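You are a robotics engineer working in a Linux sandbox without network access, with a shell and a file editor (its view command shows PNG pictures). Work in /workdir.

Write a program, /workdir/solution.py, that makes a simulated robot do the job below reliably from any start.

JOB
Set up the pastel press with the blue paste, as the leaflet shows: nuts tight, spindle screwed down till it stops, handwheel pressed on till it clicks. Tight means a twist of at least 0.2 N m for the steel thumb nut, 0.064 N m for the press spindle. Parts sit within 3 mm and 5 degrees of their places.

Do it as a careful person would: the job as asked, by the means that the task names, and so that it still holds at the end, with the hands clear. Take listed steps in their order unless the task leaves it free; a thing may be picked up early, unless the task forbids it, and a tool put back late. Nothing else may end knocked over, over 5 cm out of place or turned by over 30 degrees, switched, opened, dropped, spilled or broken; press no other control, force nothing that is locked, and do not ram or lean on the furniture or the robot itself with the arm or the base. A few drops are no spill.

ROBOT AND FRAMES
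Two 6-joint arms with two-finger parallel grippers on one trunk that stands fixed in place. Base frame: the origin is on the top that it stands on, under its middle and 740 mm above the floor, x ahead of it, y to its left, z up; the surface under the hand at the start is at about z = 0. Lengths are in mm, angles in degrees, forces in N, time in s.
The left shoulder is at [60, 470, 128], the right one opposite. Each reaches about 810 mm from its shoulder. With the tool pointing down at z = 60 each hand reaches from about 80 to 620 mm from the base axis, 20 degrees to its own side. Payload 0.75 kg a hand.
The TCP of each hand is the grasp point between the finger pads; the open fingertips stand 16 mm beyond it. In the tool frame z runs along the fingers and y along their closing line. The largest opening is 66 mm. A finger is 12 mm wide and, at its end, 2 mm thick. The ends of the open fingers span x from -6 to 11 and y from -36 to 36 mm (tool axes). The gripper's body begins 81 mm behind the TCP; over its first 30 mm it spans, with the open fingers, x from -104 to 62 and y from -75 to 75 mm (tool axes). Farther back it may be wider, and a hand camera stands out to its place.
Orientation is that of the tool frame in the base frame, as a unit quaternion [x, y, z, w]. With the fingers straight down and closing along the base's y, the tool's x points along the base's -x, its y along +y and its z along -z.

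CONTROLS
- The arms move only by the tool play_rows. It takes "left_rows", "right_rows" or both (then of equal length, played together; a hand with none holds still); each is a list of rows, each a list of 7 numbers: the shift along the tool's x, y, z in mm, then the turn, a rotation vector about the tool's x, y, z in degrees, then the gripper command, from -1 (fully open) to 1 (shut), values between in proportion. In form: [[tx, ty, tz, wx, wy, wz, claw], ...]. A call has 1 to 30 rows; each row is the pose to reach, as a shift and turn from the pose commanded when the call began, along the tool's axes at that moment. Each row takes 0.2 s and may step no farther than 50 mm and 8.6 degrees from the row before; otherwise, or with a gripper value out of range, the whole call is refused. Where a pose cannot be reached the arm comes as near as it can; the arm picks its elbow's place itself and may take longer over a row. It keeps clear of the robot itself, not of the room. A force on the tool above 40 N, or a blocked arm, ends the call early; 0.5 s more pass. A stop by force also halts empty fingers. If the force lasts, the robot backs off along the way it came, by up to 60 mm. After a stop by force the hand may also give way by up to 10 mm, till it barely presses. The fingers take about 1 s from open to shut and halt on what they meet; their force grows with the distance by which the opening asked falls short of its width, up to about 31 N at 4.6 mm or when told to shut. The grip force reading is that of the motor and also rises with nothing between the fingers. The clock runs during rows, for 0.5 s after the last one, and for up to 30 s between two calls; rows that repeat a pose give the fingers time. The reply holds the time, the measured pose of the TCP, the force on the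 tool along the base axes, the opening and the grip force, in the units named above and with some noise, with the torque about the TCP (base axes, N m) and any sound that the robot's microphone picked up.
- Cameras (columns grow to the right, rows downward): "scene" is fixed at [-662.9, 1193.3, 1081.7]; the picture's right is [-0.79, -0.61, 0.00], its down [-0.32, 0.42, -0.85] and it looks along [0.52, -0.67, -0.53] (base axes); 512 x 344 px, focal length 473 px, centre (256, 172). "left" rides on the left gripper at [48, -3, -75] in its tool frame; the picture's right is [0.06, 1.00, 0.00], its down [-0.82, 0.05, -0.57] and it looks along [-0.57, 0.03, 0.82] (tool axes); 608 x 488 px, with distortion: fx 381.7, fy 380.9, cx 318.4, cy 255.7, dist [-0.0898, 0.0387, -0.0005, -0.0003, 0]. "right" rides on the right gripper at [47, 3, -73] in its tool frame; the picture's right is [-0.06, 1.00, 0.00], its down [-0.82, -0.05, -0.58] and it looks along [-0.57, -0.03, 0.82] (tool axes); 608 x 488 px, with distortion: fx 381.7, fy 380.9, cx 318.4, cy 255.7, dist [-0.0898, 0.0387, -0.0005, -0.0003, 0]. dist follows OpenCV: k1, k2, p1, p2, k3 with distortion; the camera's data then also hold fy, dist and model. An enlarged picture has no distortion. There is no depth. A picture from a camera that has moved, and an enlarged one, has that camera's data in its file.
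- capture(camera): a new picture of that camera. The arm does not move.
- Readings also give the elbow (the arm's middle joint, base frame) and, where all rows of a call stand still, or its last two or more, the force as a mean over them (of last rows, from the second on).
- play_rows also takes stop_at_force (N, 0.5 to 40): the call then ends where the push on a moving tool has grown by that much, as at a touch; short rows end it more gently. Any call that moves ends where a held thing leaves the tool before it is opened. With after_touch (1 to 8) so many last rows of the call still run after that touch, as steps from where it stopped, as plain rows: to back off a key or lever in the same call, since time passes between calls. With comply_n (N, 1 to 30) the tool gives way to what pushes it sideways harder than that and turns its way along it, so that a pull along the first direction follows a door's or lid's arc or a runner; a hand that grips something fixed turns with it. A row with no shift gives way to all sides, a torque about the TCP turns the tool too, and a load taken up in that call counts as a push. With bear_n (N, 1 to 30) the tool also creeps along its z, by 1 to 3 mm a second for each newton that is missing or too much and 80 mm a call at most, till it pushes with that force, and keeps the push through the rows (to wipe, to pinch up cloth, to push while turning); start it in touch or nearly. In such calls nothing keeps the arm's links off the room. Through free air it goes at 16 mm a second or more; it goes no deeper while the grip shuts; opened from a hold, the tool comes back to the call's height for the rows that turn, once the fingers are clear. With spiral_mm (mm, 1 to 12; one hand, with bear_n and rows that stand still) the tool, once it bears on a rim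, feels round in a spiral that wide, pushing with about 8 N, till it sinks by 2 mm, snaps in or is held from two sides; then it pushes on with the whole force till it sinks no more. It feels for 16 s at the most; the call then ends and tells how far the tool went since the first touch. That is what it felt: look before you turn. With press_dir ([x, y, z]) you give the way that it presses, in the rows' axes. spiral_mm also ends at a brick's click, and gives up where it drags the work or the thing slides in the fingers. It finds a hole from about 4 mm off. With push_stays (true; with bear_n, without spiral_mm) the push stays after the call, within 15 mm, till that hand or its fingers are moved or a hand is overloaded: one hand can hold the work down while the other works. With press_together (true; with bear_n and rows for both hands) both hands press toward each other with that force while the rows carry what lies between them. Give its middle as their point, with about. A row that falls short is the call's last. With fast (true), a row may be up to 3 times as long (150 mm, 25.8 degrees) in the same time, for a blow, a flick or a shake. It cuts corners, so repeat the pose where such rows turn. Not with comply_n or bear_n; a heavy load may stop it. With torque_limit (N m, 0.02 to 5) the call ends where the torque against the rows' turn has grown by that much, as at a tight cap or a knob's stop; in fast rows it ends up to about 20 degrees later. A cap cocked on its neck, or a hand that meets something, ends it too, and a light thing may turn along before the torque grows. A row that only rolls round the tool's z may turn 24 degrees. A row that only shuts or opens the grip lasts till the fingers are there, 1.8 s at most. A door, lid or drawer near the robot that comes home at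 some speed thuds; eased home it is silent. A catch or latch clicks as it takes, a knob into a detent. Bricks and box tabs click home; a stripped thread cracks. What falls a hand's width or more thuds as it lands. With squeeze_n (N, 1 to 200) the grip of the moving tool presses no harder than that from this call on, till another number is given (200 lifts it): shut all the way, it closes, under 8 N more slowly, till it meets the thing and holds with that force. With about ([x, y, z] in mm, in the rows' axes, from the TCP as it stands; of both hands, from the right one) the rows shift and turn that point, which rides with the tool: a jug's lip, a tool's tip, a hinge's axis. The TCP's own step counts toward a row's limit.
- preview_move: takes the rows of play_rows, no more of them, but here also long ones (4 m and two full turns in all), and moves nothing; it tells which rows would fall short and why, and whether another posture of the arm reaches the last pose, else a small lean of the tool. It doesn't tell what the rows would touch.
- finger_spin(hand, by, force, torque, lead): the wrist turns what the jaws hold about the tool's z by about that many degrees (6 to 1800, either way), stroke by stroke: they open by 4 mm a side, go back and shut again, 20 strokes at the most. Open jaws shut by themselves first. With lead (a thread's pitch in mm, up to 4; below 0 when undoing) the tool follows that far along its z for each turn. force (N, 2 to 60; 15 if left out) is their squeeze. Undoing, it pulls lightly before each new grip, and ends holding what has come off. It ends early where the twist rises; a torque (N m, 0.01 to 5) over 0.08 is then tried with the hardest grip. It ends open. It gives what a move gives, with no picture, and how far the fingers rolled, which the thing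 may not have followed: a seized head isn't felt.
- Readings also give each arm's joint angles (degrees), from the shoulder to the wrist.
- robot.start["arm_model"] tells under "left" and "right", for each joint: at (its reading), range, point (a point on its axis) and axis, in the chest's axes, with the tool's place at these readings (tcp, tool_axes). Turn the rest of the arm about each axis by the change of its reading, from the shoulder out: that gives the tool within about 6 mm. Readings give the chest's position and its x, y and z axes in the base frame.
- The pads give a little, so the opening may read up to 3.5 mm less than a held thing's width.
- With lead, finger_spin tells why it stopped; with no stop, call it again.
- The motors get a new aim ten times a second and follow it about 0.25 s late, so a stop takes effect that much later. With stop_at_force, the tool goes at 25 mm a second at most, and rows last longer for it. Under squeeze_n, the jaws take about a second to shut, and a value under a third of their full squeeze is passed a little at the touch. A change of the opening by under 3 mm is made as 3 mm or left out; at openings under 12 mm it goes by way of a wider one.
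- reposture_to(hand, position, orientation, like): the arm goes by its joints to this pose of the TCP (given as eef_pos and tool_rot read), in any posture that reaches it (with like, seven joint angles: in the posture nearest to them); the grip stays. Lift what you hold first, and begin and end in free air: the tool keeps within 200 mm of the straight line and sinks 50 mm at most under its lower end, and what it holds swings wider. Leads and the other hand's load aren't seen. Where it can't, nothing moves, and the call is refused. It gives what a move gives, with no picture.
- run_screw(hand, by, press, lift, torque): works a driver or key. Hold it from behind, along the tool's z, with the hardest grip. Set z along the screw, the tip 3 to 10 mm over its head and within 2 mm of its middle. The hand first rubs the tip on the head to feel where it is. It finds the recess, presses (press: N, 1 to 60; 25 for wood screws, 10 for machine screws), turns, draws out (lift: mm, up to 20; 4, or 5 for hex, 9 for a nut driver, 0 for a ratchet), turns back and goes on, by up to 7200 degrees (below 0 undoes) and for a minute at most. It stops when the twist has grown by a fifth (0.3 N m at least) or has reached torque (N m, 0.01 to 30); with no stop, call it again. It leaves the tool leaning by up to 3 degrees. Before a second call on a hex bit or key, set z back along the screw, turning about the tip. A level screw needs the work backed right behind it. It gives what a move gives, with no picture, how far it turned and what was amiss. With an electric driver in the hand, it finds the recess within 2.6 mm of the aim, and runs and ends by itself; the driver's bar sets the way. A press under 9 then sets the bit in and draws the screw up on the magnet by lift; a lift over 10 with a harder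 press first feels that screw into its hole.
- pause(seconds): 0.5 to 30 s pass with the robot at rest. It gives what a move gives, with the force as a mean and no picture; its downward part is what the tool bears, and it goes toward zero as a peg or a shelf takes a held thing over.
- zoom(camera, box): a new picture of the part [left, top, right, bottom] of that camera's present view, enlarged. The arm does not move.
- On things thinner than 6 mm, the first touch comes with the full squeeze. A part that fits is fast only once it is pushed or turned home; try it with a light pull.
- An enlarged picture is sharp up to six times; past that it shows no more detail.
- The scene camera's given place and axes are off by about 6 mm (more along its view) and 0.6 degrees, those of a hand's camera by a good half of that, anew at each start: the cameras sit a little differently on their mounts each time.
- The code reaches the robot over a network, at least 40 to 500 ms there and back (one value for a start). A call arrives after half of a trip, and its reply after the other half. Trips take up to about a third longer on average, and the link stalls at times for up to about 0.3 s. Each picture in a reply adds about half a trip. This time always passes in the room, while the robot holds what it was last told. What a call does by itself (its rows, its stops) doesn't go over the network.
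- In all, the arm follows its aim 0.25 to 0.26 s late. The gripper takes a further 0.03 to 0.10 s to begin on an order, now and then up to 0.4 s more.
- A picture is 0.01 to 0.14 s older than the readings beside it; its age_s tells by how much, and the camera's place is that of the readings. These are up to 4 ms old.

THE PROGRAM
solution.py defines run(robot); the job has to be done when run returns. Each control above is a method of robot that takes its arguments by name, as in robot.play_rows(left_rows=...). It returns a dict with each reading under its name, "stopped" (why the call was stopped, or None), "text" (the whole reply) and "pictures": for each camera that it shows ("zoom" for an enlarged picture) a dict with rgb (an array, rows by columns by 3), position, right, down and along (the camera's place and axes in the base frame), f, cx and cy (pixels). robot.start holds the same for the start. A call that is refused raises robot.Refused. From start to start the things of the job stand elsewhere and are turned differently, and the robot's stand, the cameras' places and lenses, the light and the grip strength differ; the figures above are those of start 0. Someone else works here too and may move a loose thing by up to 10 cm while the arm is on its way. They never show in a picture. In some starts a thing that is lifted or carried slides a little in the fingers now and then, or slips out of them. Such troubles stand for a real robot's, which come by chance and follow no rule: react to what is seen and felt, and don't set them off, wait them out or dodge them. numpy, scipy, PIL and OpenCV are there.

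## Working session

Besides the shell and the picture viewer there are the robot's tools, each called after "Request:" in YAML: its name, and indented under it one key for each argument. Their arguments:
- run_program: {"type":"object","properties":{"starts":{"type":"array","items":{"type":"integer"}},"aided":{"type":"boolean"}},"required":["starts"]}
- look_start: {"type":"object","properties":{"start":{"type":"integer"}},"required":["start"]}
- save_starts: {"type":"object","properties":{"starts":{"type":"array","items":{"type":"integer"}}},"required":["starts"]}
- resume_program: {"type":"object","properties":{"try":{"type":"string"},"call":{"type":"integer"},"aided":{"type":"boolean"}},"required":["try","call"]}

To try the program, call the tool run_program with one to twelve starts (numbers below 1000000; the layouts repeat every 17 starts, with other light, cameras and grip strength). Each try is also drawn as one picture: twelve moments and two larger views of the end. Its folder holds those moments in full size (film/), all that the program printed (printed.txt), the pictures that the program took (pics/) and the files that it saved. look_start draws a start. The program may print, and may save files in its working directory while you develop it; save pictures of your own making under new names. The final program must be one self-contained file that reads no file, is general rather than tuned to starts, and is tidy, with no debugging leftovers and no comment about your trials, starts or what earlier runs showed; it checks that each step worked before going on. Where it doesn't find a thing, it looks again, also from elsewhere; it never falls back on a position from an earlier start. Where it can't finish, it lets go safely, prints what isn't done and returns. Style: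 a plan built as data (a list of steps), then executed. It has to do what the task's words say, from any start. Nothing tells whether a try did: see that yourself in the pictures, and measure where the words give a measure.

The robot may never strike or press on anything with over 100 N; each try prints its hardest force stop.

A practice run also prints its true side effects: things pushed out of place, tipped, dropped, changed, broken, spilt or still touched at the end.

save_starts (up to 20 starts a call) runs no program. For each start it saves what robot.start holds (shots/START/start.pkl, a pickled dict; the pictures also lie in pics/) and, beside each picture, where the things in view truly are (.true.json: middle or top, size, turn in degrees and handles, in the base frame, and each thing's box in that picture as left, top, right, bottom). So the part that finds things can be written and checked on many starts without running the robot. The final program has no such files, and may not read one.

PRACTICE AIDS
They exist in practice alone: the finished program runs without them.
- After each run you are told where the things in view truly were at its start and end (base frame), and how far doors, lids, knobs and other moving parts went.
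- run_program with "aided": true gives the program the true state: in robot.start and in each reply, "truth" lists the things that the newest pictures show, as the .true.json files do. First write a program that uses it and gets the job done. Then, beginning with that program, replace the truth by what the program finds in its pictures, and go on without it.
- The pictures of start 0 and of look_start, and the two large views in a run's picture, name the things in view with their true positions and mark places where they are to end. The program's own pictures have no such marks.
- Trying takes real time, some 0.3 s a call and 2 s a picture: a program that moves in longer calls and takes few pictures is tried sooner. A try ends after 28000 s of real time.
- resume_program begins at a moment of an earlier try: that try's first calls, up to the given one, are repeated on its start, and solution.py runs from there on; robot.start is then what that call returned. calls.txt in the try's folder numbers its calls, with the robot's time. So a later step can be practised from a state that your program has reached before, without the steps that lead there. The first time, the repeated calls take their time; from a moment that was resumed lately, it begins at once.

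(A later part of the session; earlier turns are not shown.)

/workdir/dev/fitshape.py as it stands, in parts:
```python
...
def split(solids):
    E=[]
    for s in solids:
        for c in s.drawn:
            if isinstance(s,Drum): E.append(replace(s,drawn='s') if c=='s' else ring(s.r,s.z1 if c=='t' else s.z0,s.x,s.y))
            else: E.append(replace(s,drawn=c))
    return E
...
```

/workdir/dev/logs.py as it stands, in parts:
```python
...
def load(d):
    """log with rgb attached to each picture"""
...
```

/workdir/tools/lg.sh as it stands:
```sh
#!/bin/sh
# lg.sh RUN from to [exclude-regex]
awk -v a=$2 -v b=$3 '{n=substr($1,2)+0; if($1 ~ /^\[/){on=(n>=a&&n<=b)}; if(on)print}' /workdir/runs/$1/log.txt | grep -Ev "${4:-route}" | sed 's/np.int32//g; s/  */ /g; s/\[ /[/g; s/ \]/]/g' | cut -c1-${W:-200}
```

View /workdir/runs/036_start51/film.png

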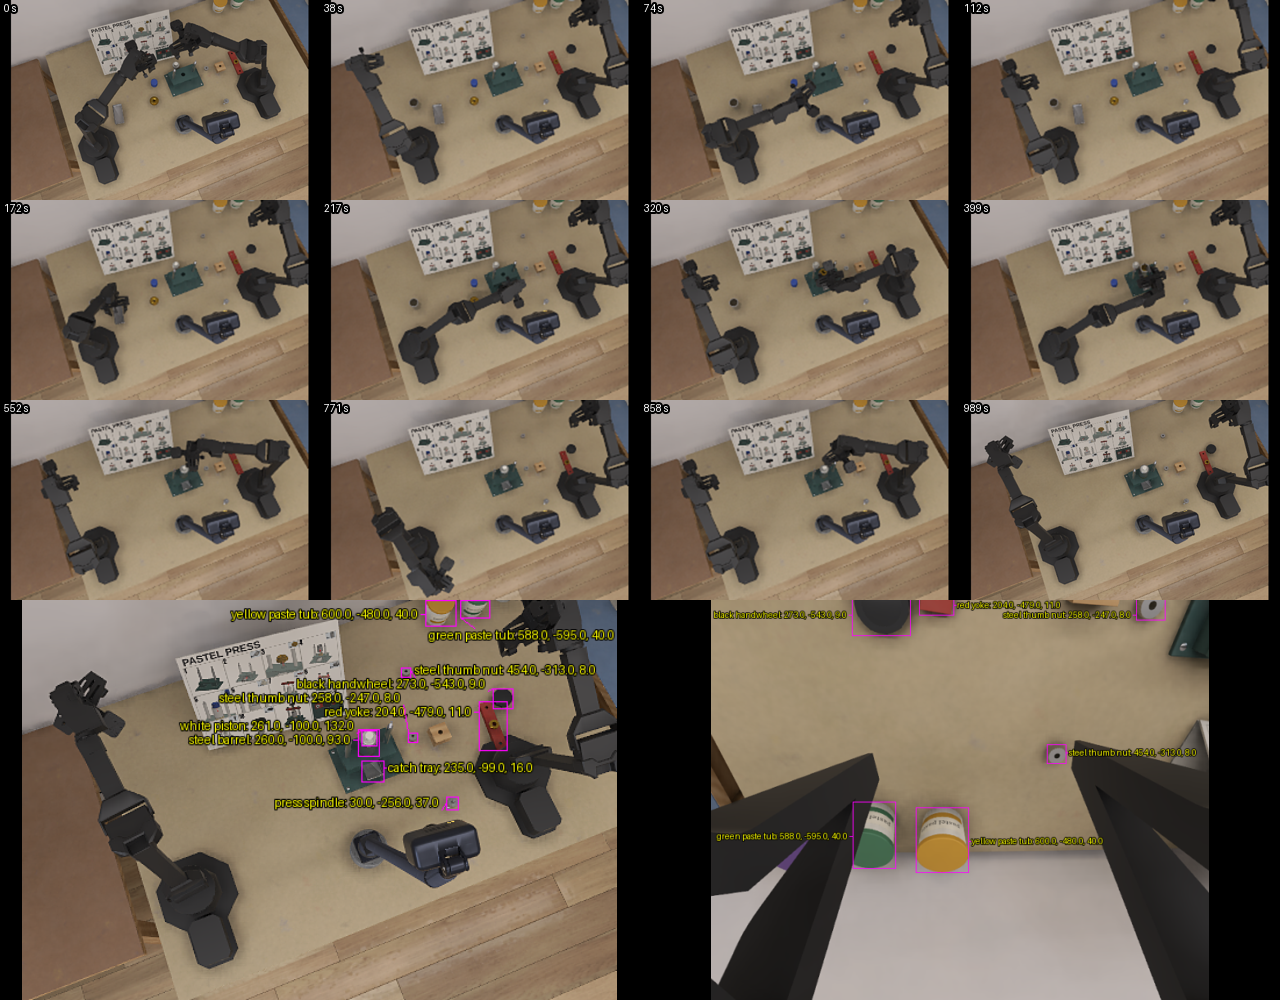

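```bash
cd /workdir && W=170 sh tools/lg.sh 036_start48 66 135 "route|rated"
```

```text
[67] CHECKPOINT survey 136.7
[67] ACTION deliver tray 136.7
[67] GRIP tray right cost 52.17 lean 20.0 [294.28 85.47 0.]
[70] sight tray 1.0 158 [-0.85 -0.54 -0.11 -0. 0.01 0.26]
[72] sight tray 0.97 294 [-0.16 0.16 -0.81 -0.09 0.03 -0.08]
[72] settle [0.11 -0.46 -0.13]
[72] lower 14.87 [289.11 83.48] [-0.2 -0.4 1.1]
[73] lower 8.94 [289.47 83.63] [-0.1 -0.6 2.1]
[74] lower 2.01 [289.89 84.01] [1.1 2.1 1.4]
[75] lower -0.11 [289.7 83.87] [0.8 2.9 2.5]
[76] reached [-0.88 1.03 -0.69]
[77] gripped [-0.74 0.66 -0.61] 51.0 32.7 [1. 1.5 0.]
[80] held tray 0.79 274 [-2.09 -0.11 2.87 -0.13 -3.21 -0.39]
[80] sight press 0.88 98 [-0.09 -0.47 -0.11 -0.02 0. 0.]
[80] hover [5.32 -3.53 40.4 -0.23 -3.23 0.31]
[80] TRUTH tray true-believed [1.39 -0.5 0.96] at [-107. 3. 65.] yaw 91.0 tilt 7 believed tilt 3.24
[81] settle [4.28 3.44 13.3]
[82] settle [5.14 4.02 11.23]
[83] settle [2.64 3.6 9.89]
[84] settle [1.73 2.65 7.94]
[85] settle [-8.01 -6.19 -16.73]
[86] settle [-5.8 -5.38 -16.41]
[87] settle [-3.61 -5.23 -15.52]
[88] settle [-2.44 -3.66 -12.37]
[89] settle [-2.18 -3.23 -8.66]
[90] settle [-2.02 -2.23 -6.81]
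[91] TROUBLE the right arm does not come to rest where it should
[92] ACTION deliver tray 190.3
[92] TROUBLE there is no clear way for the right arm
[93] ACTION deliver tray 194.7
[95] held tray 0.9 244 [-1.53 2.51 8.35 -0.16 5.85 0.62]
[95] TROUBLE the tray has swung in the fingers
[96] ACTION deliver tray 198.7
[99] lower 12.69 [148.74 -222.1] [-0.6 1. 1.6]
[100] lower 5.69 [148.82 -222.09] [-0.3 1.6 1.5]
[101] lower 0.53 [149.04 -222.07] [0. 1.3 1.4]
[104] GRIP tray right cost 6.21 lean 0.0 [145.97 -224.65 0.]
[106] sight tray 0.99 163 [2.49 0.65 -0.27 0.05 -0.04 0.55]
[108] sight tray 0.99 254 [0.07 1.11 -0.71 0.28 -0.15 0.04]
[108] settle [0.04 0.03 -0.1]
[108] lower 17.2 [148.03 -223.09] [-0.3 1.2 2.5]
[109] lower 11.48 [148.11 -223.66] [0.4 0.7 2.5]
[110] lower 3.97 [148.75 -222.92] [-0.7 0.9 2.3]
[111] lower -0.58 [148.5 -223.31] [1.5 0.5 1.8]
[112] reached [0.24 0.71 -0.67]
[113] gripped [0.55 0.65 -0.59] 50.5 32.7 [-0.2 0.4 0.]
[117] held tray 0.98 243 [-1.22 -0.02 2.67 0.08 0.67 0.05]
[117] sight press 0.97 242 [0.12 -0.11 0.08 0.01 -0.05 -0.02]
[117] hover [-2.95 1.34 41.02 -0.06 0.59 -0.28]
[117] TRUTH tray true-believed [0.37 -0.35 0.33] at [-106. 1. 65.] yaw -90.0 tilt 1 believed tilt 0.59
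[118] settle [0.14 0.94 0.54]
[119] settle [-0.18 0.09 -0.22]
[120] held tray 0.98 243 [0.39 0.03 0.3 0.06 -0.36 0.01]
[120] sight press 1.0 92 [-0.03 -0.28 -0.09 -0.1 -0.02 -0.02]
[120] hover [-0.47 0.18 -0.45 0.28 -0.35 -0.13]
[120] TRUTH tray true-believed [1.02 -0.14 -0.2] at [-103. 0. 23.] yaw -90.0 tilt 0 believed tilt 0.44
[121] lower 6.5 [287.65 -101.41] [-3.4 -4.6 -1.4]
[122] lower 2.6 [288.66 -100.85] [-1.4 -2.1 0.7]
[123] lower 1.23 [289.23 -100.53] [0. -3. 0.5]
[124] lower 0.8 [289.53 -100.41] [-2.7 -3.3 4.8]
[124] lowered 0.8 (0, 0) [1.04 1.76 0.8]
[128] locate tray 1.0 133 1.49 False [0.1 0.35 0.11 -0.01 -0.42 -0.2]
[128] TRUTH tray true-believed [1.5 1. 0.35] at [-70. 1. 16.] yaw -90.0 tilt 0 believed tilt 0.0
[131] locate tray 0.96 278 1.14 False [0.5 0.73 0.34 -0.52 0.03 -0.23]
[131] TRUTH tray true-believed [1.5 1. 0.35] at [-70. 1. 16.] yaw -90.0 tilt 0 believed tilt 0.0
[131] sight tray 0.89 141 [1.71 4.25 -0.15 -0.05 0.04 -0.12]
[131] ACTION slide_home tray 265.9
[131] GRIP tray right cost 40.99 lean 0.0 [288.79 -100.73 8.]
[133] sight tray 0.98 131 [0.38 -0.69 1.01 0. -0.02 0.07]
[135] sight tray 0.98 182 [0.35 -0.66 0.41 0.01 -0.06 0.05]
[135] settle [-0.26 0.08 0.66]
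[135] lower 17.95 [245.98 -100.98] [0.8 1.1 1.5]
```

```bash
cd /workdir && W=170 sh tools/lg.sh 036_start53 66 170 "route|rated|settle"
```

```text
[67] CHECKPOINT survey 160.8
[67] ACTION deliver tray 160.8
[67] GRIP tray left cost 49.65 lean 32.0 [358.72 321.96 0.]
[69] sight tray 0.88 198 [-0.89 -0.61 -0.05 0.38 -0.33 0.38]
[71] sight tray 0.98 274 [0.56 0.79 0.17 -0.33 0.17 0.05]
[72] lower 17.6 [360.66 325.61] [0.6 0.8 1.8]
[73] lower 11.85 [359.56 324.95] [1.1 0.6 1.5]
[74] lower 5.94 [359.41 324.88] [2.1 -0.4 2.2]
[75] lower -1.63 [358.7 325.06] [0.2 0.1 2.7]
[76] reached [0.72 1.48 -2.24]
[77] gripped [0.6 1.99 -2.18] 50.3 32.7 [-0.9 0.2 0.4]
[82] held tray 0.84 361 [-0.72 0.31 -0.62 0.03 0.02 -0.09]
[82] sight press 0.8 244 [0.12 0.13 0.75 0. -0.05 -0.03]
[82] hover [4.3 1.12 44.95 -0.26 -0. -0.06]
[82] TRUTH tray true-believed [0.2 -0.16 0.4] at [-99. 1. 69.] yaw 90.0 tilt 0 believed tilt 0.26
[91] held tray 0.85 360 [-0.09 0.06 0.26 0.12 -0.2 0.02]
[91] sight press 0.96 323 [0. -0. -0.01 -0.02 0.05 0.16]
[91] hover [-0.26 -0.81 -0.22 0.34 0.04 -0.08]
[91] TRUTH tray true-believed [-0.24 -0.15 0.57] at [-104. -1. 24.] yaw 90.0 tilt 1 believed tilt 0.34
[92] lower 1.87 [267.49 -104.36] [-12.8 22.4 1.4]
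[93] lower 1.55 [267.61 -104.4] [-13.7 17.6 2.8]
[94] lower 0.99 [267.67 -104.24] [-12.2 10.1 2.8]
[95] lower 0.06 [267.78 -104.27] [-12.8 13.7 3.8]
[95] lowered 0.06 (0, 0) [-18.15 -3.03 -0.01]
[99] locate tray 0.99 192 1.76 True [-35.97 -3.17 -1.65 -0.07 -5.43 1.39]
[99] TRUTH tray true-believed [-19.5 -3. 0.35] at [-91. -3. 16.] yaw 91.0 tilt 6 believed tilt 0.0
[104] locate tray 1.0 336 1.39 True [-20.21 -3.32 -0.04 0.27 -5.92 1.26]
[104] TRUTH tray true-believed [-19.5 -3. 0.35] at [-91. -3. 16.] yaw 91.0 tilt 6 believed tilt 0.0
[106] locate tray 1.0 471 1.31 True [-19.22 -3.31 0.03 0.12 -5.65 1.25]
[106] TRUTH tray true-believed [-19.5 -3. 0.35] at [-91. -3. 16.] yaw 91.0 tilt 6 believed tilt 0.0
[108] locate tray 0.98 636 1.08 True [-18.57 -3.12 0.13 0.46 -5.88 1.25]
[108] TRUTH tray true-believed [-19.5 -3. 0.35] at [-91. -3. 16.] yaw 91.0 tilt 6 believed tilt 0.0
[108] TROUBLE the tray does not sit as it should
[109] ACTION deliver tray 299.8
[109] GRIP tray right cost 54.6 lean 10.0 [270.18 -103.89 8.13]
[111] sight tray 0.98 130 [-0.42 0. 0.3 0. -0.02 0.12]
[113] sight tray 0.97 224 [-1.78 -0.33 0.05 -0.03 -0.03 -0.03]
[115] lower 24.03 [266.36 -103.82] [0.6 0.6 1.9]
[116] lower 15.88 [267.25 -103.53] [0.3 0.2 2.]
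[117] lower 8.85 [267.07 -103.89] [0.1 0.5 1.7]
[118] lower 1.76 [267.09 -103.85] [0.7 0.9 2.1]
[119] lower 0.19 [267.02 -103.79] [0.3 0.6 1.8]
[120] reached [1.07 -0.19 -0.17]
[121] gripped [0.64 0.27 0.73] 50.3 33.1 [-0.7 -2.3 0.8]
[124] held tray 0.38 233 [2.29 -0.87 9.61 0.28 7.5 0.11]
[124] held tray 0.89 309 [-3.48 -0.07 4.28 -0.84 28.19 -0.2]
[124] TROUBLE the tray has swung in the fingers
[125] ACTION deliver tray 335.6
[127] held tray 0.85 312 [-0.13 0.13 0.09 0.3 0.04 0.04]
[127] sight press 0.9 267 [0.44 -0.42 0.44 -0.07 -0.09 0.06]
[127] hover [-6.43 3.42 43.66 0.18 -0.02 0.02]
[127] TRUTH tray true-believed [-1.07 -0.4 -0.31] at [-111. 3. 67.] yaw 90.0 tilt 0 believed tilt 0.18
[129] held tray 0.95 309 [-0.04 -0.03 0.08 -0.21 -0.06 -0.04]
[129] sight press 0.91 364 [-0.07 0.02 0.46 -0. -0.09 0.13]
[129] hover [-0.13 -0.39 -0.69 0.35 0.24 0.19]
[129] TRUTH tray true-believed [-1.4 -0.57 0.04] at [-105. -1. 23.] yaw 90.0 tilt 1 believed tilt 0.42
[130] lower 7.63 [278.77 -99.64] [-1. -4.3 -0.1]
[131] lower 1.92 [280.3 -99.24] [-0.3 -4.7 1.3]
[132] lower 0.2 [280.31 -98.98] [-1.8 -5.7 3.8]
[132] lowered 0.2 (0, 0) [1.36 1.55 0.2]
[136] locate tray 1.0 174 1.16 False [0.51 0.8 0.26 -0.07 -0.08 -0.32]
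[136] TRUTH tray true-believed [0.5 2. 0.35] at [-71. 2. 16.] yaw 90.0 tilt 0 believed tilt 0.0
[136] sight tray 1.0 177 [0.21 2.06 0.32 0.01 -0.06 -0.28]
[136] ACTION slide_home tray 356.3
[136] GRIP tray right cost 46.08 lean 0.0 [289.67 -99.15 8.]
[139] sight tray 0.99 104 [-0.17 -0.02 -0.21 -0. -0. -0.02]
[141] sight tray 0.8 172 [0.05 -0.35 0.26 -0.01 -0.04 0.11]
[141] lower 17.47 [244.5 -98.58] [0. 1.3 1.4]
[142] lower 10.57 [244.58 -99.5] [0.7 0.7 2.6]
[143] lower 3.74 [244.6 -99.23] [0. 1.8 2.6]
[144] lower -0.21 [244.9 -98.44] [0.5 0.7 2.7]
[145] reached [0.1 0.62 -0.69]
[146] gripped [0.26 0.74 -0.61] 50.3 32.6 [0.8 0.2 0.8]
[147] slide [-3.89 0.85 -0.13] [-3.2 -3.5 1.1]
[148] slide [-2.19 0.55 -0.12] [-4. -4.2 0.6]
[149] slide [0.04 0.76 -0.08] [-3.1 -4.7 1.]
[150] slide [-0.01 1.11 -0.45] [-8.1 -6.9 3.3]
[151] slide [0.19 1.38 -0.21] [-9.2 -7. 2.9]
[155] locate tray 0.96 101 1.12 False [0.74 -0.51 -0.19 -0.04 0.03 -0.63]
[155] TRUTH tray true-believed [0.5 1. 0.35] at [-25. 1. 16.] yaw 89.0 tilt 0 believed tilt 0.0
[155] sight tray 0.96 101 [-1.53 1.05 -0.28 0.03 -0.01 -0.66]
[156] CHECKPOINT done 1 tray 403.8
[156] ACTION deliver die 403.8
[156] GRIP die right cost 54.43 lean 58.0 [466.81 107.77 0.]
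[159] sight die 0.85 367 [1.25 -0.45 -0.11 0.01 0.02 -0.21]
[161] sight die 0.91 617 [-0.2 -0.47 -0.16 -0.01 0.04 0.34]
[164] lower 17.78 [461.06 105.19] [-0.1 0.9 1.]
[165] lower 10.32 [460.85 104.33] [-0.1 -0.6 0.9]
[166] lower 3.49 [461.11 104.42] [0.1 0.5 1.7]
[167] lower -1.29 [460.67 104.35] [0.7 1.4 0.7]
[168] reached [-1.33 -0.06 -1.08]
[169] gripped [-1.14 0.08 -0.98] 38.8 32.4 [0.6 -2.8 -0.6]
```

```bash
cd /workdir && cat > tools/jt.py <<'E'
import pickle,sys,numpy as np,glob
np.set_printoptions(precision=1,suppress=True,linewidth=200)
d=glob.glob('/workdir/runs/%s*'%sys.argv[1])[0]
L=pickle.load(open(d+'/log.pkl','rb')); n=len(open(d+'/calls.txt').read().strip().split('\n')); base=n-(len(L)-1)
a,b=int(sys.argv[2]),int(sys.argv[3])
for i,(name,kw,r) in enumerate(L):
    k=base+i
    if not a<=k<=b or name=='capture': continue
    side=kw.get('hand') or ('left' if 'left_rows' in kw else 'right')
    extra=[l for l in r['text'].split('\n') if not l.startswith(('clock','left_','right_','chest'))]
    print(k,name[:4],side[0],len(kw.get(side+'_rows',[])),r[side+'_eef_pos'],'J',np.delete(r[side+'_joint angles'],2),'F',r[side+'_force'],'T',r[side+'_wrist_torque'],'w',r[side+'_width'],r['stopped'] or '',extra or '')
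E
python3 tools/jt.py 036_start48 77 95; python3 tools/jt.py 036_start53 78 98; ls runs/036_start53/ov | head -20
```

```text
77 play r 1 [287.2, 87.2, 21.6] J [ 73.6  52.3  48.3 -18.6  71.3 -84.8] F [1.0, 1.5, 0.0] T [-0.06, -0.05, -0.02] w 51.0  ["right joints allow a turn about the tool's z of: [260.0, -90.0]"]
78 play r 7 [287.6, 86.7, 64.6] J [ 73.5  50.4  43.7 -18.1  77.5 -87.3] F [-0.2, -1.2, -4.2] T [0.1, -0.02, 0.02] w 51.0  ["right joints allow a turn about the tool's z of: [260.0, -80.0]"]
79 play r 27 [246.9, -95.6, 78.1] J [ 71.7  12.9 104.9 -20.9  56.8 -91.8] F [0.9, 0.0, 3.2] T [0.07, 0.12, 0.07] w 51.0  ["right joints allow a turn about the tool's z of: [260.0, -80.0]"]
81 play r 9 [254.9, -96.3, 50.5] J [ 72.5  15.4 108.6 -28.4  50.6 -83.9] F [0.4, 0.5, 16.5] T [-0.45, -0.02, -0.19] w 50.5  ["right joints allow a turn about the tool's z of: [260.0, -90.0]"]
82 play r 7 [255.5, -96.3, 48.3] J [ 72.6  15.  110.1 -30.2  48.5 -81.7] F [1.2, -0.8, 30.1] T [-0.51, -0.15, -0.3] w 50.5  ["right joints allow a turn about the tool's z of: [250.0, -90.0]"]
83 play r 7 [252.9, -97.0, 47.0] J [ 73.   14.6 111.1 -31.   47.4 -80.5] F [-0.6, -2.5, 33.5] T [-0.57, -0.18, -0.32] w 50.8  ["right joints allow a turn about the tool's z of: [250.0, -90.0]"]
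84 play r 8 [251.9, -98.1, 45.0] J [ 73.1  14.5 111.8 -31.5  46.7 -79.4] F [-0.4, -4.1, 34.4] T [-0.61, -0.22, -0.34] w 50.8  ["right joints allow a turn about the tool's z of: [250.0, -90.0]"]
85 play r 8 [242.8, -105.9, 20.4] J [ 73.7  16.9 113.2 -30.6  45.8 -79.5] F [-6.5, -3.7, 24.4] T [-0.54, -0.03, -0.17] w 50.5  ["right joints allow a turn about the tool's z of: [250.0, -90.0]"]
86 play r 9 [245.1, -105.0, 20.8] J [ 73.2  17.3 112.4 -29.8  46.4 -80.2] F [-2.2, -1.0, 12.3] T [-0.05, -0.24, -0.11] w 50.5  ["right joints allow a turn about the tool's z of: [250.0, -90.0]"]
87 play r 9 [247.4, -104.5, 21.7] J [ 72.8  17.6 111.5 -29.   47.3 -81.6] F [-0.2, 1.3, 4.0] T [-0.11, -0.02, -0.04] w 50.5  ["right joints allow a turn about the tool's z of: [250.0, -90.0]"]
88 play r 9 [248.6, -102.9, 24.9] J [ 72.7  17.6 110.8 -28.5  48.  -82.4] F [-0.1, 1.8, 1.4] T [-0.12, 0.02, -0.05] w 50.5  ["right joints allow a turn about the tool's z of: [250.0, -90.0]"]
89 play r 8 [248.9, -102.5, 28.6] J [ 72.7  17.2 110.4 -28.2  48.6 -82.8] F [0.5, 0.8, 1.2] T [-0.11, 0.06, -0.07] w 50.5  ["right joints allow a turn about the tool's z of: [250.0, -90.0]"]
90 play r 8 [249.1, -101.4, 30.4] J [ 72.7  17.1 110.1 -28.   49.  -83. ] F [0.4, 1.3, 1.5] T [-0.13, 0.04, -0.08] w 50.5  ["right joints allow a turn about the tool's z of: [250.0, -90.0]"]
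91 play r 8 [250.0, -101.4, 33.1] J [ 72.6  16.9 109.9 -27.9  49.3 -83.4] F [-0.7, 1.7, 1.4] T [-0.13, 0.03, -0.05] w 50.5  ["right joints allow a turn about the tool's z of: [250.0, -90.0]"]
92 play r 6 [242.1, -102.4, 56.9] J [ 73.4  14.2 108.3 -25.5  54.1 -85.9] F [-0.9, -0.7, -3.7] T [0.1, -0.01, 0.06] w 50.5  ["right joints allow a turn about the tool's z of: [260.0, -90.0]"]
93 play r 6 [237.5, -101.8, 85.1] J [ 74.1  11.4 106.3 -24.1  58.7 -87.6] F [-0.2, -0.5, -3.6] T [0.14, -0.03, 0.07] w 50.5  ["right joints allow a turn about the tool's z of: [260.0, -80.0]"]
94 play r 5 [245.6, -98.1, 79.8] J [ 73.   12.4 106.  -24.4  56.9 -88.2] F [-2.4, -4.6, -0.5] T [-0.08, 0.0, -0.03] w 50.5  ["right joints allow a turn about the tool's z of: [260.0, -80.0]"]
78 play l 9 [358.6, 326.0, 63.2] J [   9.1   11.   115.2   30.4   69.9 -126.5] F [0.6, -0.1, -3.1] T [0.0, -0.12, 0.07] w 50.3  ["left joints allow a turn about the tool's z of: [40.0, -300.0]"]
79 play l 21 [338.2, 121.7, 154.7] J [ 44.8  16.8  82.9  15.1  79.6 -50. ] F [-3.8, 4.1, -2.1] T [-0.1, -0.01, -0.01] w 50.3  ["left joints allow a turn about the tool's z of: [120.0, -220.0]"]
80 play l 21 [256.2, -21.9, 189.0] J [ 80.1  29.7  60.9 -33.   84.3  81.7] F [-0.9, 6.9, -2.7] T [-0.11, 0.02, -0.08] w 50.3  ["left joints allow a turn about the tool's z of: [250.0, -90.0]"]
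81 play l 20 [256.8, -100.5, 78.0] J [ 81.4  53.9  38.4 -33.4  83.3  83.8] F [-0.9, 9.6, -1.2] T [-0.1, -0.04, -0.11] w 50.3  ["left joints allow a turn about the tool's z of: [250.0, -90.0]"]
83 play l 9 [252.0, -100.4, 34.7] J [ 81.8  55.7  43.3 -33.8  78.5  87.9] F [0.7, -2.0, 0.6] T [0.12, 0.01, 0.1] w 50.3  ["left joints allow a turn about the tool's z of: [260.0, -80.0]"]
84 play l 8 [253.7, -102.2, 32.3] J [ 81.7  56.5  42.1 -33.8  78.7  87.3] F [-0.6, -0.8, 0.0] T [0.09, 0.07, 0.09] w 50.3  ["left joints allow a turn about the tool's z of: [260.0, -80.0]"]
85 play l 8 [254.5, -103.1, 32.6] J [ 81.6  56.8  41.5 -33.8  78.9  87.1] F [0.1, -1.2, 0.5] T [0.12, 0.0, 0.09] w 50.3  ["left joints allow a turn about the tool's z of: [260.0, -80.0]"]
86 play l 8 [252.7, -101.8, 28.7] J [ 81.8  56.8  42.2 -33.8  78.6  87.5] F [-0.4, -2.0, 0.9] T [0.13, 0.06, 0.12] w 50.3  ["left joints allow a turn about the tool's z of: [260.0, -80.0]"]
87 play l 8 [251.2, -101.3, 28.0] J [ 81.9  56.8  42.3 -33.8  78.8  87.5] F [1.2, -5.0, 0.4] T [0.13, 0.0, 0.08] w 50.3  ["left joints allow a turn about the tool's z of: [260.0, -80.0]"]
88 play l 8 [252.4, -99.9, 26.2] J [ 81.8  56.8  42.7 -33.8  78.7  87.4] F [0.7, -5.0, 0.1] T [0.1, 0.0, 0.06] w 50.3  ["left joints allow a turn about the tool's z of: [260.0, -80.0]"]
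89 play l 8 [252.7, -103.2, 35.5] J [ 81.8  56.8  40.9 -33.7  79.5  86.8] F [-0.5, -1.8, 0.4] T [0.15, 0.06, 0.07] w 50.3  ["left joints allow a turn about the tool's z of: [260.0, -80.0]"]
90 play l 8 [252.4, -102.6, 33.0] J [ 81.8  56.8  41.3 -33.7  79.3  87. ] F [0.6, -3.6, 0.4] T [0.12, 0.05, 0.06] w 50.3  ["left joints allow a turn about the tool's z of: [260.0, -80.0]"]
92 play l 8 [266.7, -104.8, 27.1] J [ 80.1  58.9  37.8 -32.3  79.6  84.9] F [-12.8, 22.4, 1.4] T [0.05, -0.05, 0.39] w 50.3  ["left joints allow a turn about the tool's z of: [250.0, -90.0]"]
93 play l 2 [266.8, -104.9, 26.8] J [ 80.1  59.   37.8 -32.3  79.6  84.9] F [-13.7, 17.6, 2.8] T [0.15, -0.02, 0.5] w 50.3  ["left joints allow a turn about the tool's z of: [250.0, -90.0]"]
94 play l 2 [266.9, -104.8, 26.3] J [ 80.1  59.1  37.8 -32.2  79.6  84.9] F [-12.2, 10.1, 2.8] T [0.32, -0.03, 0.6] w 50.3  ["left joints allow a turn about the tool's z of: [260.0, -90.0]"]
95 play l 2 [267.0, -104.8, 25.3] J [ 80.1  59.1  37.8 -32.2  79.5  84.9] F [-12.8, 13.7, 3.8] T [0.29, -0.01, 0.54] w 50.3  ["left joints allow a turn about the tool's z of: [250.0, -90.0]"]
96 play l 1 [266.8, -104.7, 25.1] J [ 80.1  59.2  37.7 -32.1  79.6  84.8] F [-3.4, 9.5, -2.0] T [-0.07, 0.0, 0.12] w 50.3  ["left joints allow a turn about the tool's z of: [260.0, -90.0]"]
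97 play l 1 [267.3, -105.0, 26.0] J [ 80.   59.2  37.6 -32.1  79.6  84.2] F [-1.0, 4.8, -1.2] T [0.02, 0.0, 0.04] w 60.4  ["left joints allow a turn about the tool's z of: [260.0, -90.0]"]
98 play l 9 [247.7, -106.1, 68.2] J [ 82.   56.3  35.1 -32.   84.7  82.9] F [0.0, 0.9, -3.3] T [-0.12, -0.04, -0.05] w 60.4  ["left joints allow a turn about the tool's z of: [250.0, -90.0]"]
0023.png
0025.png
0027.png
0029.png
0031.png
0033.png
0054.png
0057.png
0059.png
0061.png
0063.png
0065.png
0069.png
0071.png
0082.png
0091.png
0099.png
0104.png
0106.png
0108.png
```

```bash
cd /workdir && W=200 sh tools/lg.sh 034_start45 178 215 "rated|settle|lower"; python3 tools/jt.py 034_start45 194 206; ls runs/035_start49/film runs/035_start49/pics | head -80; cat tmp/t9.py
```

```text
[178] ACTION deliver barrel 440.5
[178] route [0, (1)] 1 10.72 [184.88 95.04] [40. 40.]
[180] route [0, (2), (1)] 5 21.34 [95.77 105.9 242.02] [40. 40.]
[182] route [0, (1)] 1 20.09 [242.09 329.02] [40. 40.]
[183] route [0, (1)] 1 17.61 [329.79 105.11] [40. 37.91]
[185] route [0, (1)] 1 9.52 [105.16 121.02] [39.24 30.76]
[187] examine barrel [501.78 95.39 0.] 0.85 509 89.83 [468.89 64.44 24.93]
[187] RELAY 155.33 [450.99 -33.95 24.93] tilt 89.83 -> 90.0
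[187] GRIP barrel right cost 155.33 lean 133.83 [468.89 64.44 24.93]
[187] route [0, (1)] 1 19.39 [119.9 329.02] [31.01 40.]
[188] route [0, (1)] 1 21.49 [328.57 99.46] [40. 29.13]
[190] sight barrel 0.95 343 [-0.13 -0.66 0.08 -0.15 0.15 0.02]
[192] sight barrel 0.96 544 [0.04 -0.05 0.03 -0.12 0.12 -0.05]
[196] reached [3.64 0.06 0.2]
[197] gripped [4.17 0.13 0.4] 49.6 29.9 [-2.5 -2.9 0.]
[198] route [0, (2), (1)] 3 11.97 [52.88 62.87 93.4] [28.71 40.]
[199] ! stopped in row 15 (right hand): the arm was blocked; the commanded pose is now the measured one []
[199] ! cut short stopped in row 15 (right hand): the arm was blocked; the commanded pose is now the measured one
[199] TROUBLE the right arm was stopped on its way
[200] anchored True
[201] ACTION deliver barrel 536.2
[201] route [0, (1)] 1 5.51 [63.19 93.61] [40. 40.]
[210] route [0, (1)] 1 8.96 [79.02 202.05] [40. 40.]
[212] route [0, (1)] 1 11.84 [205.39 98.71] [40. 40.]
[214] route [0, (16), (1)] 11 17.24 [98.13 149.08 96.12] [40. 40.]
194 play r 3 [491.7, 83.7, 41.3] J [ 53.9  52.4  53.3 -13.1  30.6  16.9] F [-0.7, -1.5, 2.3] T [-0.06, 0.05, -0.04] w 66.0  ["right joints allow a turn about the tool's z of: [160.0, -190.0]"]
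195 play r 3 [492.1, 83.9, 34.2] J [ 53.9  53.   53.4 -13.3  29.8  17.1] F [0.0, 0.5, 1.7] T [-0.08, 0.06, -0.03] w 66.0  ["right joints allow a turn about the tool's z of: [150.0, -190.0]"]
196 play r 1 [492.8, 84.8, 37.4] J [ 53.9  53.1  52.8 -13.1  30.2  16.9] F [-3.1, -5.1, -0.2] T [0.05, -0.03, 0.02] w 66.0  ["right joints allow a turn about the tool's z of: [160.0, -190.0]"]
197 play r 1 [493.1, 85.0, 37.9] J [ 53.9  53.1  52.7 -13.1  30.3  16.9] F [-2.5, -2.9, 0.0] T [-0.03, 0.03, 0.02] w 49.6  ["right joints allow a turn about the tool's z of: [160.0, -190.0]"]
198 play r 8 [491.9, 84.0, 52.5] J [ 53.9  52.9  48.9 -10.7  36.5  14.5] F [2.4, 3.2, -8.0] T [0.09, -0.07, 0.04] w 49.6  ["right joints allow a turn about the tool's z of: [160.0, -190.0]"]
199 play r 17 [457.2, 0.1, 39.6] J [ 43.8  38.6  77.3  35.1  34.1 -53.5] F [-5.0, -4.6, -2.8] T [0.02, 0.0, -0.02] w 49.6 stopped in row 15 (right hand): the arm was blocked; the commanded pose is now the measured one ["right joints allow a turn about the tool's z of: [230.0, -120.0]", 'stops so far: 1', 'stopped in row 15 (right hand): the arm was blocked; the commanded pose is now the measured one']
200 repo r 0 [457.7, 0.1, 39.4] J [ 43.8  38.7  77.2  34.7  34.2 -53.8] F [2.2, 2.6, -3.0] T [-0.03, 0.02, 0.05] w 49.6  ['stops so far: 1']
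201 play r 6 [452.4, 3.0, 62.9] J [ 44.4  36.6  75.9  31.7  37.3 -49.3] F [0.3, 0.8, -6.3] T [0.06, -0.04, -0.04] w 49.6  ["right joints allow a turn about the tool's z of: [220.0, -120.0]", 'stops so far: 1']
202 play r 11 [462.9, -0.6, 94.5] J [ 37.5  45.1  56.5  44.7  65.  -83.8] F [-7.5, -4.6, -3.3] T [0.0, -0.12, -0.06] w 49.6  ["right joints allow a turn about the tool's z of: [260.0, -90.0]", 'stops so far: 1']
203 play r 7 [464.2, -5.2, 47.7] J [ 37.   47.9  60.5  47.1  60.8 -89.2] F [-1.6, -0.9, -1.4] T [-0.09, 0.07, 0.07] w 49.6  ["right joints allow a turn about the tool's z of: [260.0, -80.0]", 'stops so far: 1']
204 play r 3 [465.0, -5.4, 42.6] J [ 37.   48.3  60.7  47.5  60.2 -90.1] F [0.4, 0.4, -1.3] T [-0.06, 0.06, 0.08] w 49.6  ["right joints allow a turn about the tool's z of: [260.0, -80.0]", 'stops so far: 1']
205 play r 3 [465.3, -5.1, 40.7] J [ 36.9  48.4  61.   48.1  59.8 -90.5] F [1.3, 1.6, 2.1] T [-0.19, 0.01, 0.09] w 49.6  ["right joints allow a turn about the tool's z of: [260.0, -80.0]", 'stops so far: 1']
206 play r 2 [465.2, -4.1, 39.2] J [ 36.9  48.6  61.   48.5  59.6 -90.8] F [-1.5, -0.3, 2.8] T [-0.15, 0.08, 0.08] w 49.6  ["right joints allow a turn about the tool's z of: [260.0, -80.0]", 'stops so far: 1']
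runs/035_start49/film:
00_0s.png
01_49s.png
02_100s.png
03_157s.png
04_225s.png
05_327s.png
06_404s.png
07_557s.png
08_765s.png
09_952s.png
10_1116s.png
11_1303s.png

runs/035_start49/pics:
000_left.json
000_left.png
000_right.json
000_right.png
000_scene.json
000_scene.png
007_left.json
007_left.png
009_left.json
009_left.png
011_left.json
011_left.png
014_left.json
014_left.png
016_left.json
016_left.png
018_left.json
018_left.png
021_left.json
021_left.png
023_left.json
023_left.png
025_left.json
025_left.png
028_left.json
028_left.png
030_left.json
030_left.png
033_left.json
033_left.png
035_left.json
035_left.png
038_left.json
038_left.png
040_left.json
040_left.png
044_right.json
044_right.png
047_right.json
047_right.png
049_right.json
049_right.png
052_right.json
052_right.png
054_right.json
054_right.png
056_right.json
056_right.png
059_right.json
059_right.png
061_right.json
061_right.png
063_right.json
063_right.png
066_right.json
066_right.png
068_right.json
068_right.png
071_right.json
071_right.png
073_right.json
073_right.png
076_right.json
076_right.png
078_right.json
import sys; sys.path.insert(0,'dev')
from world import *
import prog
class A(Arm):
    joints=property(lambda s:s.q); opening=property(lambda s:s.w)
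for k in map(int,sys.argv[1:]):
    arms,room=world(k); pl=Planner(room); out=[]; t0=time.time()
    for a in arms: a.__class__=A; a.q=REST; a.w=66
    d=lambda m:'--' if m.arm is None else '%s%d c%d'%(m.arm.side[0],round(180-tilt(m.hold))*np.sign(m.hold[0,2]),m.cost)
    for st in PLAN:
        c=room.all(st.kind,'loose'); P=room.all('press')[0].pose
        m,th=min(((pl.best_move(th,holds(st.kind),partial(pl.on_press,step=st)),th) for th in c),key=lambda e:e[0].cost)
        out.append(' '+st.kind[:3]+':'+d(m))
        if m.arm is None:
            fin=partial(pl.on_press,step=st); m=pl.aside(th,partial(pl.best_move,th,holds(st.kind)),fin); out.append('>'+d(m)+str(m.end[:2,3] if m.arm else ''))
        th.pose,th.state=P@shift(*st.release)@st.seat,'fitted'
        if 'slide_home' in st.actions: out.append('/'+d(pl.best_move(th,holds('tray',44)+holds('tray',-44),partial(pl.on_table,place=raised(P@st.seat,1.5)))))
        if 'screw_down' in st.actions: s=pl.best_stroke(th,st); out.append('/--' if s.arm is None else '/%s%d:%d'%(s.arm.side[0],round(180-tilt(s.grasp)),s.angle))
        if 'press_home' in st.actions: out.append('/'+d(pl.best_push(th)))
        th.pose=P@st.seat
    print(k,PRESS[k],''.join(out),'%.1fs'%(time.time()-t0))
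```

```bash
cd /workdir && cat tools/mont.py | head -30; awk '$2>300 && $2<480' runs/035_start49/calls.txt | tr '\n' ';' | cut -c1-2500; cat dev/world.py
```

```text
import sys, cv2, numpy as np
# usage: mont.py out cols scale files...
out,cols,sc=sys.argv[1],int(sys.argv[2]),float(sys.argv[3])
ims=[]
for f in sys.argv[4:]:
    rot=f.endswith(':r')
    if rot: f=f[:-2]
    im=cv2.imread(f)
    if rot: im=im[::-1,::-1].copy()
    im=cv2.resize(im,None,fx=sc,fy=sc,interpolation=cv2.INTER_AREA if sc<1 else cv2.INTER_CUBIC)
    cv2.putText(im,'/'.join(f.split('/')[-3:]).replace('pics/',''),(3,12),0,0.4,(0,0,255),1)
    ims.append(im)
h=max(i.shape[0] for i in ims); w=max(i.shape[1] for i in ims)
rows=(len(ims)+cols-1)//cols
M=np.zeros((rows*h,cols*w,3),np.uint8)
for k,i in enumerate(ims):
    M[k//cols*h:k//cols*h+i.shape[0],k%cols*w:k%cols*w+i.shape[1]]=i
cv2.imwrite(out,M)
153 308.7 s play_rows;154 313.9 s play_rows;155 314.0 s capture;156 317.1 s play_rows;157 317.1 s capture;158 319.5 s play_rows;159 320.6 s play_rows;160 321.8 s play_rows;161 323.0 s play_rows;162 324.1 s play_rows;163 324.9 s play_rows;164 326.6 s play_rows;165 328.5 s play_rows;166 329.6 s play_rows;167 330.4 s reposture_to;168 332.2 s play_rows;169 335.4 s play_rows;170 335.5 s capture;171 340.4 s play_rows;172 340.4 s capture;173 344.0 s play_rows;174 344.0 s capture;175 348.3 s play_rows;176 348.3 s capture;177 359.4 s play_rows;178 359.5 s capture;179 363.3 s play_rows;180 363.4 s capture;181 375.5 s play_rows;182 379.4 s play_rows;183 383.0 s play_rows;184 383.1 s capture;185 387.4 s play_rows;186 387.5 s capture;187 389.8 s play_rows;188 392.0 s play_rows;189 394.1 s play_rows;190 395.3 s play_rows;191 396.5 s play_rows;192 397.2 s play_rows;193 398.9 s play_rows;194 400.9 s play_rows;195 403.5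 s play_rows;196 404.4 s reposture_to;197 406.1 s play_rows;198 412.0 s play_rows;199 416.9 s play_rows;200 417.0 s capture;201 419.3 s play_rows;202 421.2 s play_rows;203 421.2 s capture;204 424.1 s play_rows;205 426.3 s play_rows;206 426.4 s capture;207 428.2 s play_rows;208 429.4 s play_rows;209 430.3 s play_rows;210 431.1 s play_rows;211 432.0 s play_rows;212 434.4 s play_rows;213 434.5 s capture;214 441.6 s play_rows;215 446.0 s play_rows;216 446.0 s capture;217 449.4 s play_rows;218 449.4 s capture;219 451.8 s play_rows;220 453.0 s play_rows;221 454.1 s play_rows;222 455.1 s play_rows;223 455.9 s play_rows;224 457.9 s play_rows;225 460.2 s play_rows;226 464.8 s play_rows;227 469.1 s play_rows;228 469.2 s capture;229 472.2 s play_rows;230 474.4 s play_rows;231 474.4 s capture;232 476.3 s play_rows;233 477.5 s play_rows;234 478.6 s play_rows;235 479.8 s play_rows;
from replay import *
import json,glob
PRESS=[(260,-100),(310,-50),(360,-100),(310,-50),(310,-50),(310,0),(360,100),(260,-150),(260,50),(310,-50),(260,-100),(310,50),(360,0),(310,-50),(360,-100),(260,0),(310,-50)]
def truths(k):
    T={}
    for f in glob.glob(f'/workdir/shots/{k}/pics/*.true.json'):
        d=json.load(open(f))
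        for t in (d if isinstance(d,list) else d.get('things',d)):
            if t['name'] in KIND: T[(KIND[t['name']],*t['centre'][:2])]=t['yaw']
    for f in glob.glob(f'/workdir/runs/01[45]_start{k}/log.pkl'):
        try: L=pickle.load(open(f,'rb'))
        except Exception: continue
        for n,kw,r in L:
            for t in r.get('truth',[]):
                if t['name'] in KIND and not any(o[0]==KIND[t['name']] and norm(vec(*o[1:])-t['centre'][:2])<9 for o in T): T[(KIND[t['name']],*t['centre'][:2])]=t['yaw']
    return [(*a,v) for a,v in T.items()]
def world(k):
    f=Fake(); f.start=pickle.load(open(f'/workdir/shots/{k}/start.pkl','rb')); readings=dict(f.start)
    arms=[Arm(s,f,readings) for s in ('left','right')]; room=Room(arms); P=flat(*PRESS[k],0)
    room.things+=[Thing('press',P,'fixed'),Thing('holder',P@shift(-25,-220,0)),Thing('wall',P,'fixed',[Block(425,900,-900,900,0,900)])]
    for t in truths(k):
        if t[0]=='leaflet':
            yaw=t[3]+90; c=apply(flat(t[1],t[2],yaw),(-96+10,0,0)); room.things.append(standing('leaflet',c[0],c[1],yaw))
        else: room.things.append(true_thing(t))
    return arms,room
```

View /workdir/runs/035_start49/film/06_404s.png

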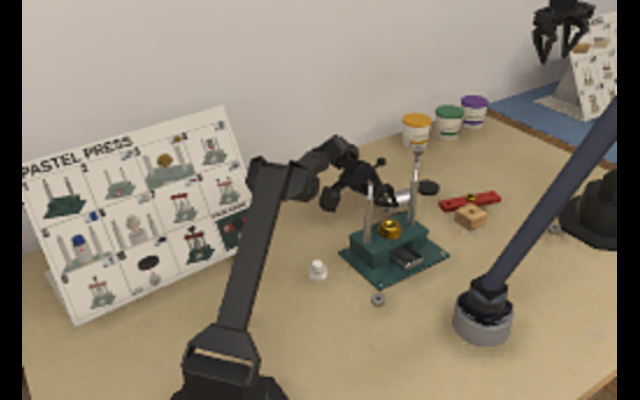

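```bash
cd /workdir && cat > tmp/t30.py <<'E'
import glob,re,numpy as np,collections
D=collections.defaultdict(list)
for f in sorted(glob.glob('runs/03[1-6]*/log.txt')):
    cur=None
    for l in open(f):
        w=l.split()
        if len(w)>3 and w[1]=='GRIP': cur=(w[2],w[3][0])
        if len(w)>2 and w[1]=='hover' and cur:
            v=np.array(re.findall(r'-?\d+\.\d*(?:e[-+]\d+)?',l.split('hover')[1]),float); D[cur[0]].append(round(v[2])); cur=None
for k,v in D.items(): print(k,sorted(v))
E
python3 tmp/t30.py; cat dev/replay.py | head -60
```

```text
tray [32, 37, 37, 38, 38, 38, 39, 39, 39, 39, 39, 39, 40, 40, 40, 40, 41, 41, 41, 42, 42, 42, 42, 42, 42, 42, 42, 42, 42, 43, 43, 43, 43, 44, 44, 44, 44, 44, 44, 44, 44, 44, 45, 45]
die [39, 39, 39, 40, 40, 40, 40, 40, 40, 40, 40, 41, 41, 41, 41, 41, 41, 41, 42, 42, 42, 42, 42, 42, 42, 42, 42, 42, 42, 42, 42, 43, 43, 43, 43, 43, 44]
barrel [35, 35, 36, 37, 37, 38, 38, 39, 39, 39, 40, 40, 40, 40, 40, 41, 41, 41, 41, 41, 41, 41, 41, 41, 42, 42, 42, 42, 42, 43, 43, 43, 43, 43, 44, 45, 45]
slug [37, 39, 40, 40, 40, 41, 41, 41, 41, 41, 41, 41, 42, 42, 42, 42, 42, 42, 42, 42, 42, 43, 43, 43, 43, 43, 43, 43, 43, 43, 43, 44, 44, 44, 44, 44, 45]
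piston [34, 37, 38, 40, 41, 41, 41, 41, 42, 42, 42, 42, 42, 42, 42, 42, 42, 42, 42, 43, 43, 43, 43, 43, 43, 43, 43, 44, 44, 44, 44, 44, 44, 45, 45, 46, 46]
yoke [36, 37, 38, 38, 38, 39, 39, 39, 40, 41, 41, 41, 41, 41, 41, 41, 41, 41, 42, 42, 42, 42, 42, 42, 42, 42, 42, 42, 43, 43, 43, 43, 43, 44, 44]
nut [39, 39, 39, 39, 40, 40, 40, 40, 40, 40, 40, 40, 40, 40, 41, 41, 41, 41, 41, 41, 41, 41, 41, 41, 41, 41, 41, 41, 41, 41, 41, 41, 41, 42, 42, 42, 42, 42, 42, 42, 42, 42, 42, 42, 42, 42, 42, 42, 42, 42, 42, 42, 43, 43, 43, 43, 43, 43, 43, 43, 43, 43, 43, 43, 44, 44, 44]
spindle [32, 38, 38, 38, 39, 40, 40, 40, 41, 41, 41, 41, 41, 41, 41, 42, 42, 42, 42, 42, 43, 43, 43, 43, 43, 44, 44, 44]
handwheel [40, 40, 40, 40, 41, 41, 41, 41, 41, 41, 41, 41, 41, 41, 42, 42, 42, 42, 42, 42, 42, 42, 43, 43, 43, 44, 44, 44]
import sys; sys.path[:0]=['/workdir/dev','/workdir/tools']
import numpy as np, cv2, logs, time
from prog import *
np.set_printoptions(precision=2,suppress=True,linewidth=220)
KIND={'catch tray':'tray','brass die':'die','steel barrel':'barrel','blue paste slug':'slug','white piston':'piston','red yoke':'yoke','steel thumb nut':'nut','press spindle':'spindle','black handwheel':'handwheel','press leaflet':'leaflet'}
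class Fake:
    class Refused(Exception): pass
    def capture(s,camera): return s.next
def replay(d,upto=None):
    """arms, room, eyes with all views of a run loaded; truth as (kind, x, y, yaw)"""
    log=logs.load(d); f=Fake(); f.start=log[0][2]; readings=dict(f.start)
    arms=[Arm(s,f,readings) for s in ('left','right')]; room=Room(arms); eyes=Eyes(arms,room); truth={}
    for i,(n,kw,r) in enumerate(log):
        if upto and len(eyes.views)>=upto: break
        for t in r.get('truth',[]):
            if t['name'] in KIND: truth[(KIND[t['name']],*t['centre'][:2])]=t['yaw']
        if n=='capture':
            f.next=r; v=eyes.look(arms[kw['camera']=='right']); v.file=r['pictures'][kw['camera']]['file']; v.truth=r.get('truth',[]); v.call=i
        elif n!='preview_move': readings.update(r)
    return arms,room,eyes,[(*k,v) for k,v in truth.items()]
def draw(view,items,scale=1.0,crop=None):
    im=cv2.resize(view.rgb[:,:,::-1],None,fx=scale,fy=scale,interpolation=cv2.INTER_CUBIC).copy()
    for solids,place,c in items:
        _,px,_=view.outline(solids,place,[(view.fingers,inv(view.model.mount))] if solids is not view.fingers and view.focal[0]<450 else [])
        for u in px: cv2.circle(im,tuple(np.round(((u+.5)*scale-.5)*8).astype(int)),int(4*max(1,scale/2)),c,-1,cv2.LINE_AA,3)
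    if crop is not None:
        (x,y),h=crop; im=cv2.getRectSubPix(im,(int(2*h*scale),int(2*h*scale)),(float(x*scale),float(y*scale)))
    return im
def sheet(ims,cols,out='/workdir/tmp/a.png'):
    h=max(i.shape[0] for i in ims); w=max(i.shape[1] for i in ims); M=np.zeros((-(-len(ims)//cols)*h,cols*w,3),np.uint8)
    for k,i in enumerate(ims): M[k//cols*h:k//cols*h+i.shape[0],k%cols*w:k%cols*w+i.shape[1]]=i
    cv2.imwrite(out,M)
PAL={'table':(90,130,150),'green':(0,200,0),'grey':(255,255,255),'blue':(255,0,0),'red':(0,0,255),'brass':(0,220,255),'black':(160,0,160),'wood':(0,100,255)}
def classes(v):
    out=np.zeros(v.rgb.shape,np.float32)
    for k,c in PAL.items():
        m=v.colours[k][...,None]; out=out*(1-m)+m*np.array(c)
    return out.astype(np.uint8)
import pickle,os
def calibrated(d,fresh=False):
    arms,room,eyes,truth=replay(d,30)
    f=d+'/cal.pkl'
    if os.path.exists(f) and not fresh:
        P,E,S=pickle.load(open(f,'rb')); press=Thing('press',P,'fixed'); eyes.calibration.things.append(press); room.things.append(press)
        for a,e in zip(arms,E): a.model.errors[:len(e)]=e
        eyes.calibration.sightings=[Sighting(arms[k].model,j,press if t else None,*r) for k,j,t,*r in S]; eyes.calibration.solve()
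        return arms,room,eyes,truth
    for a in arms:
        V=[v for v in eyes.views if v.model is a.model]
        any(eyes.sight_fingers(v) for v in V)
        for v in V[:9]: eyes.spot_press(v)
        for v in V[9:]:
            if not eyes.sight(v,eyes.press): print('sight failed',v.file,eyes.spot_press(v))
    pickle.dump((eyes.press.pose,[a.model.errors for a in arms],[(int(s.model is arms[1].model),s.joints,s.thing is not None,s.pose,s.weight,s.slope) for s in eyes.calibration.sightings]),open(f,'wb'))
    return arms,room,eyes,truth
def true_thing(t):
    k,x,y,yaw=t
    return Thing(k,flat(x,y,yaw+(90 if k=='tray' else 0)))
```

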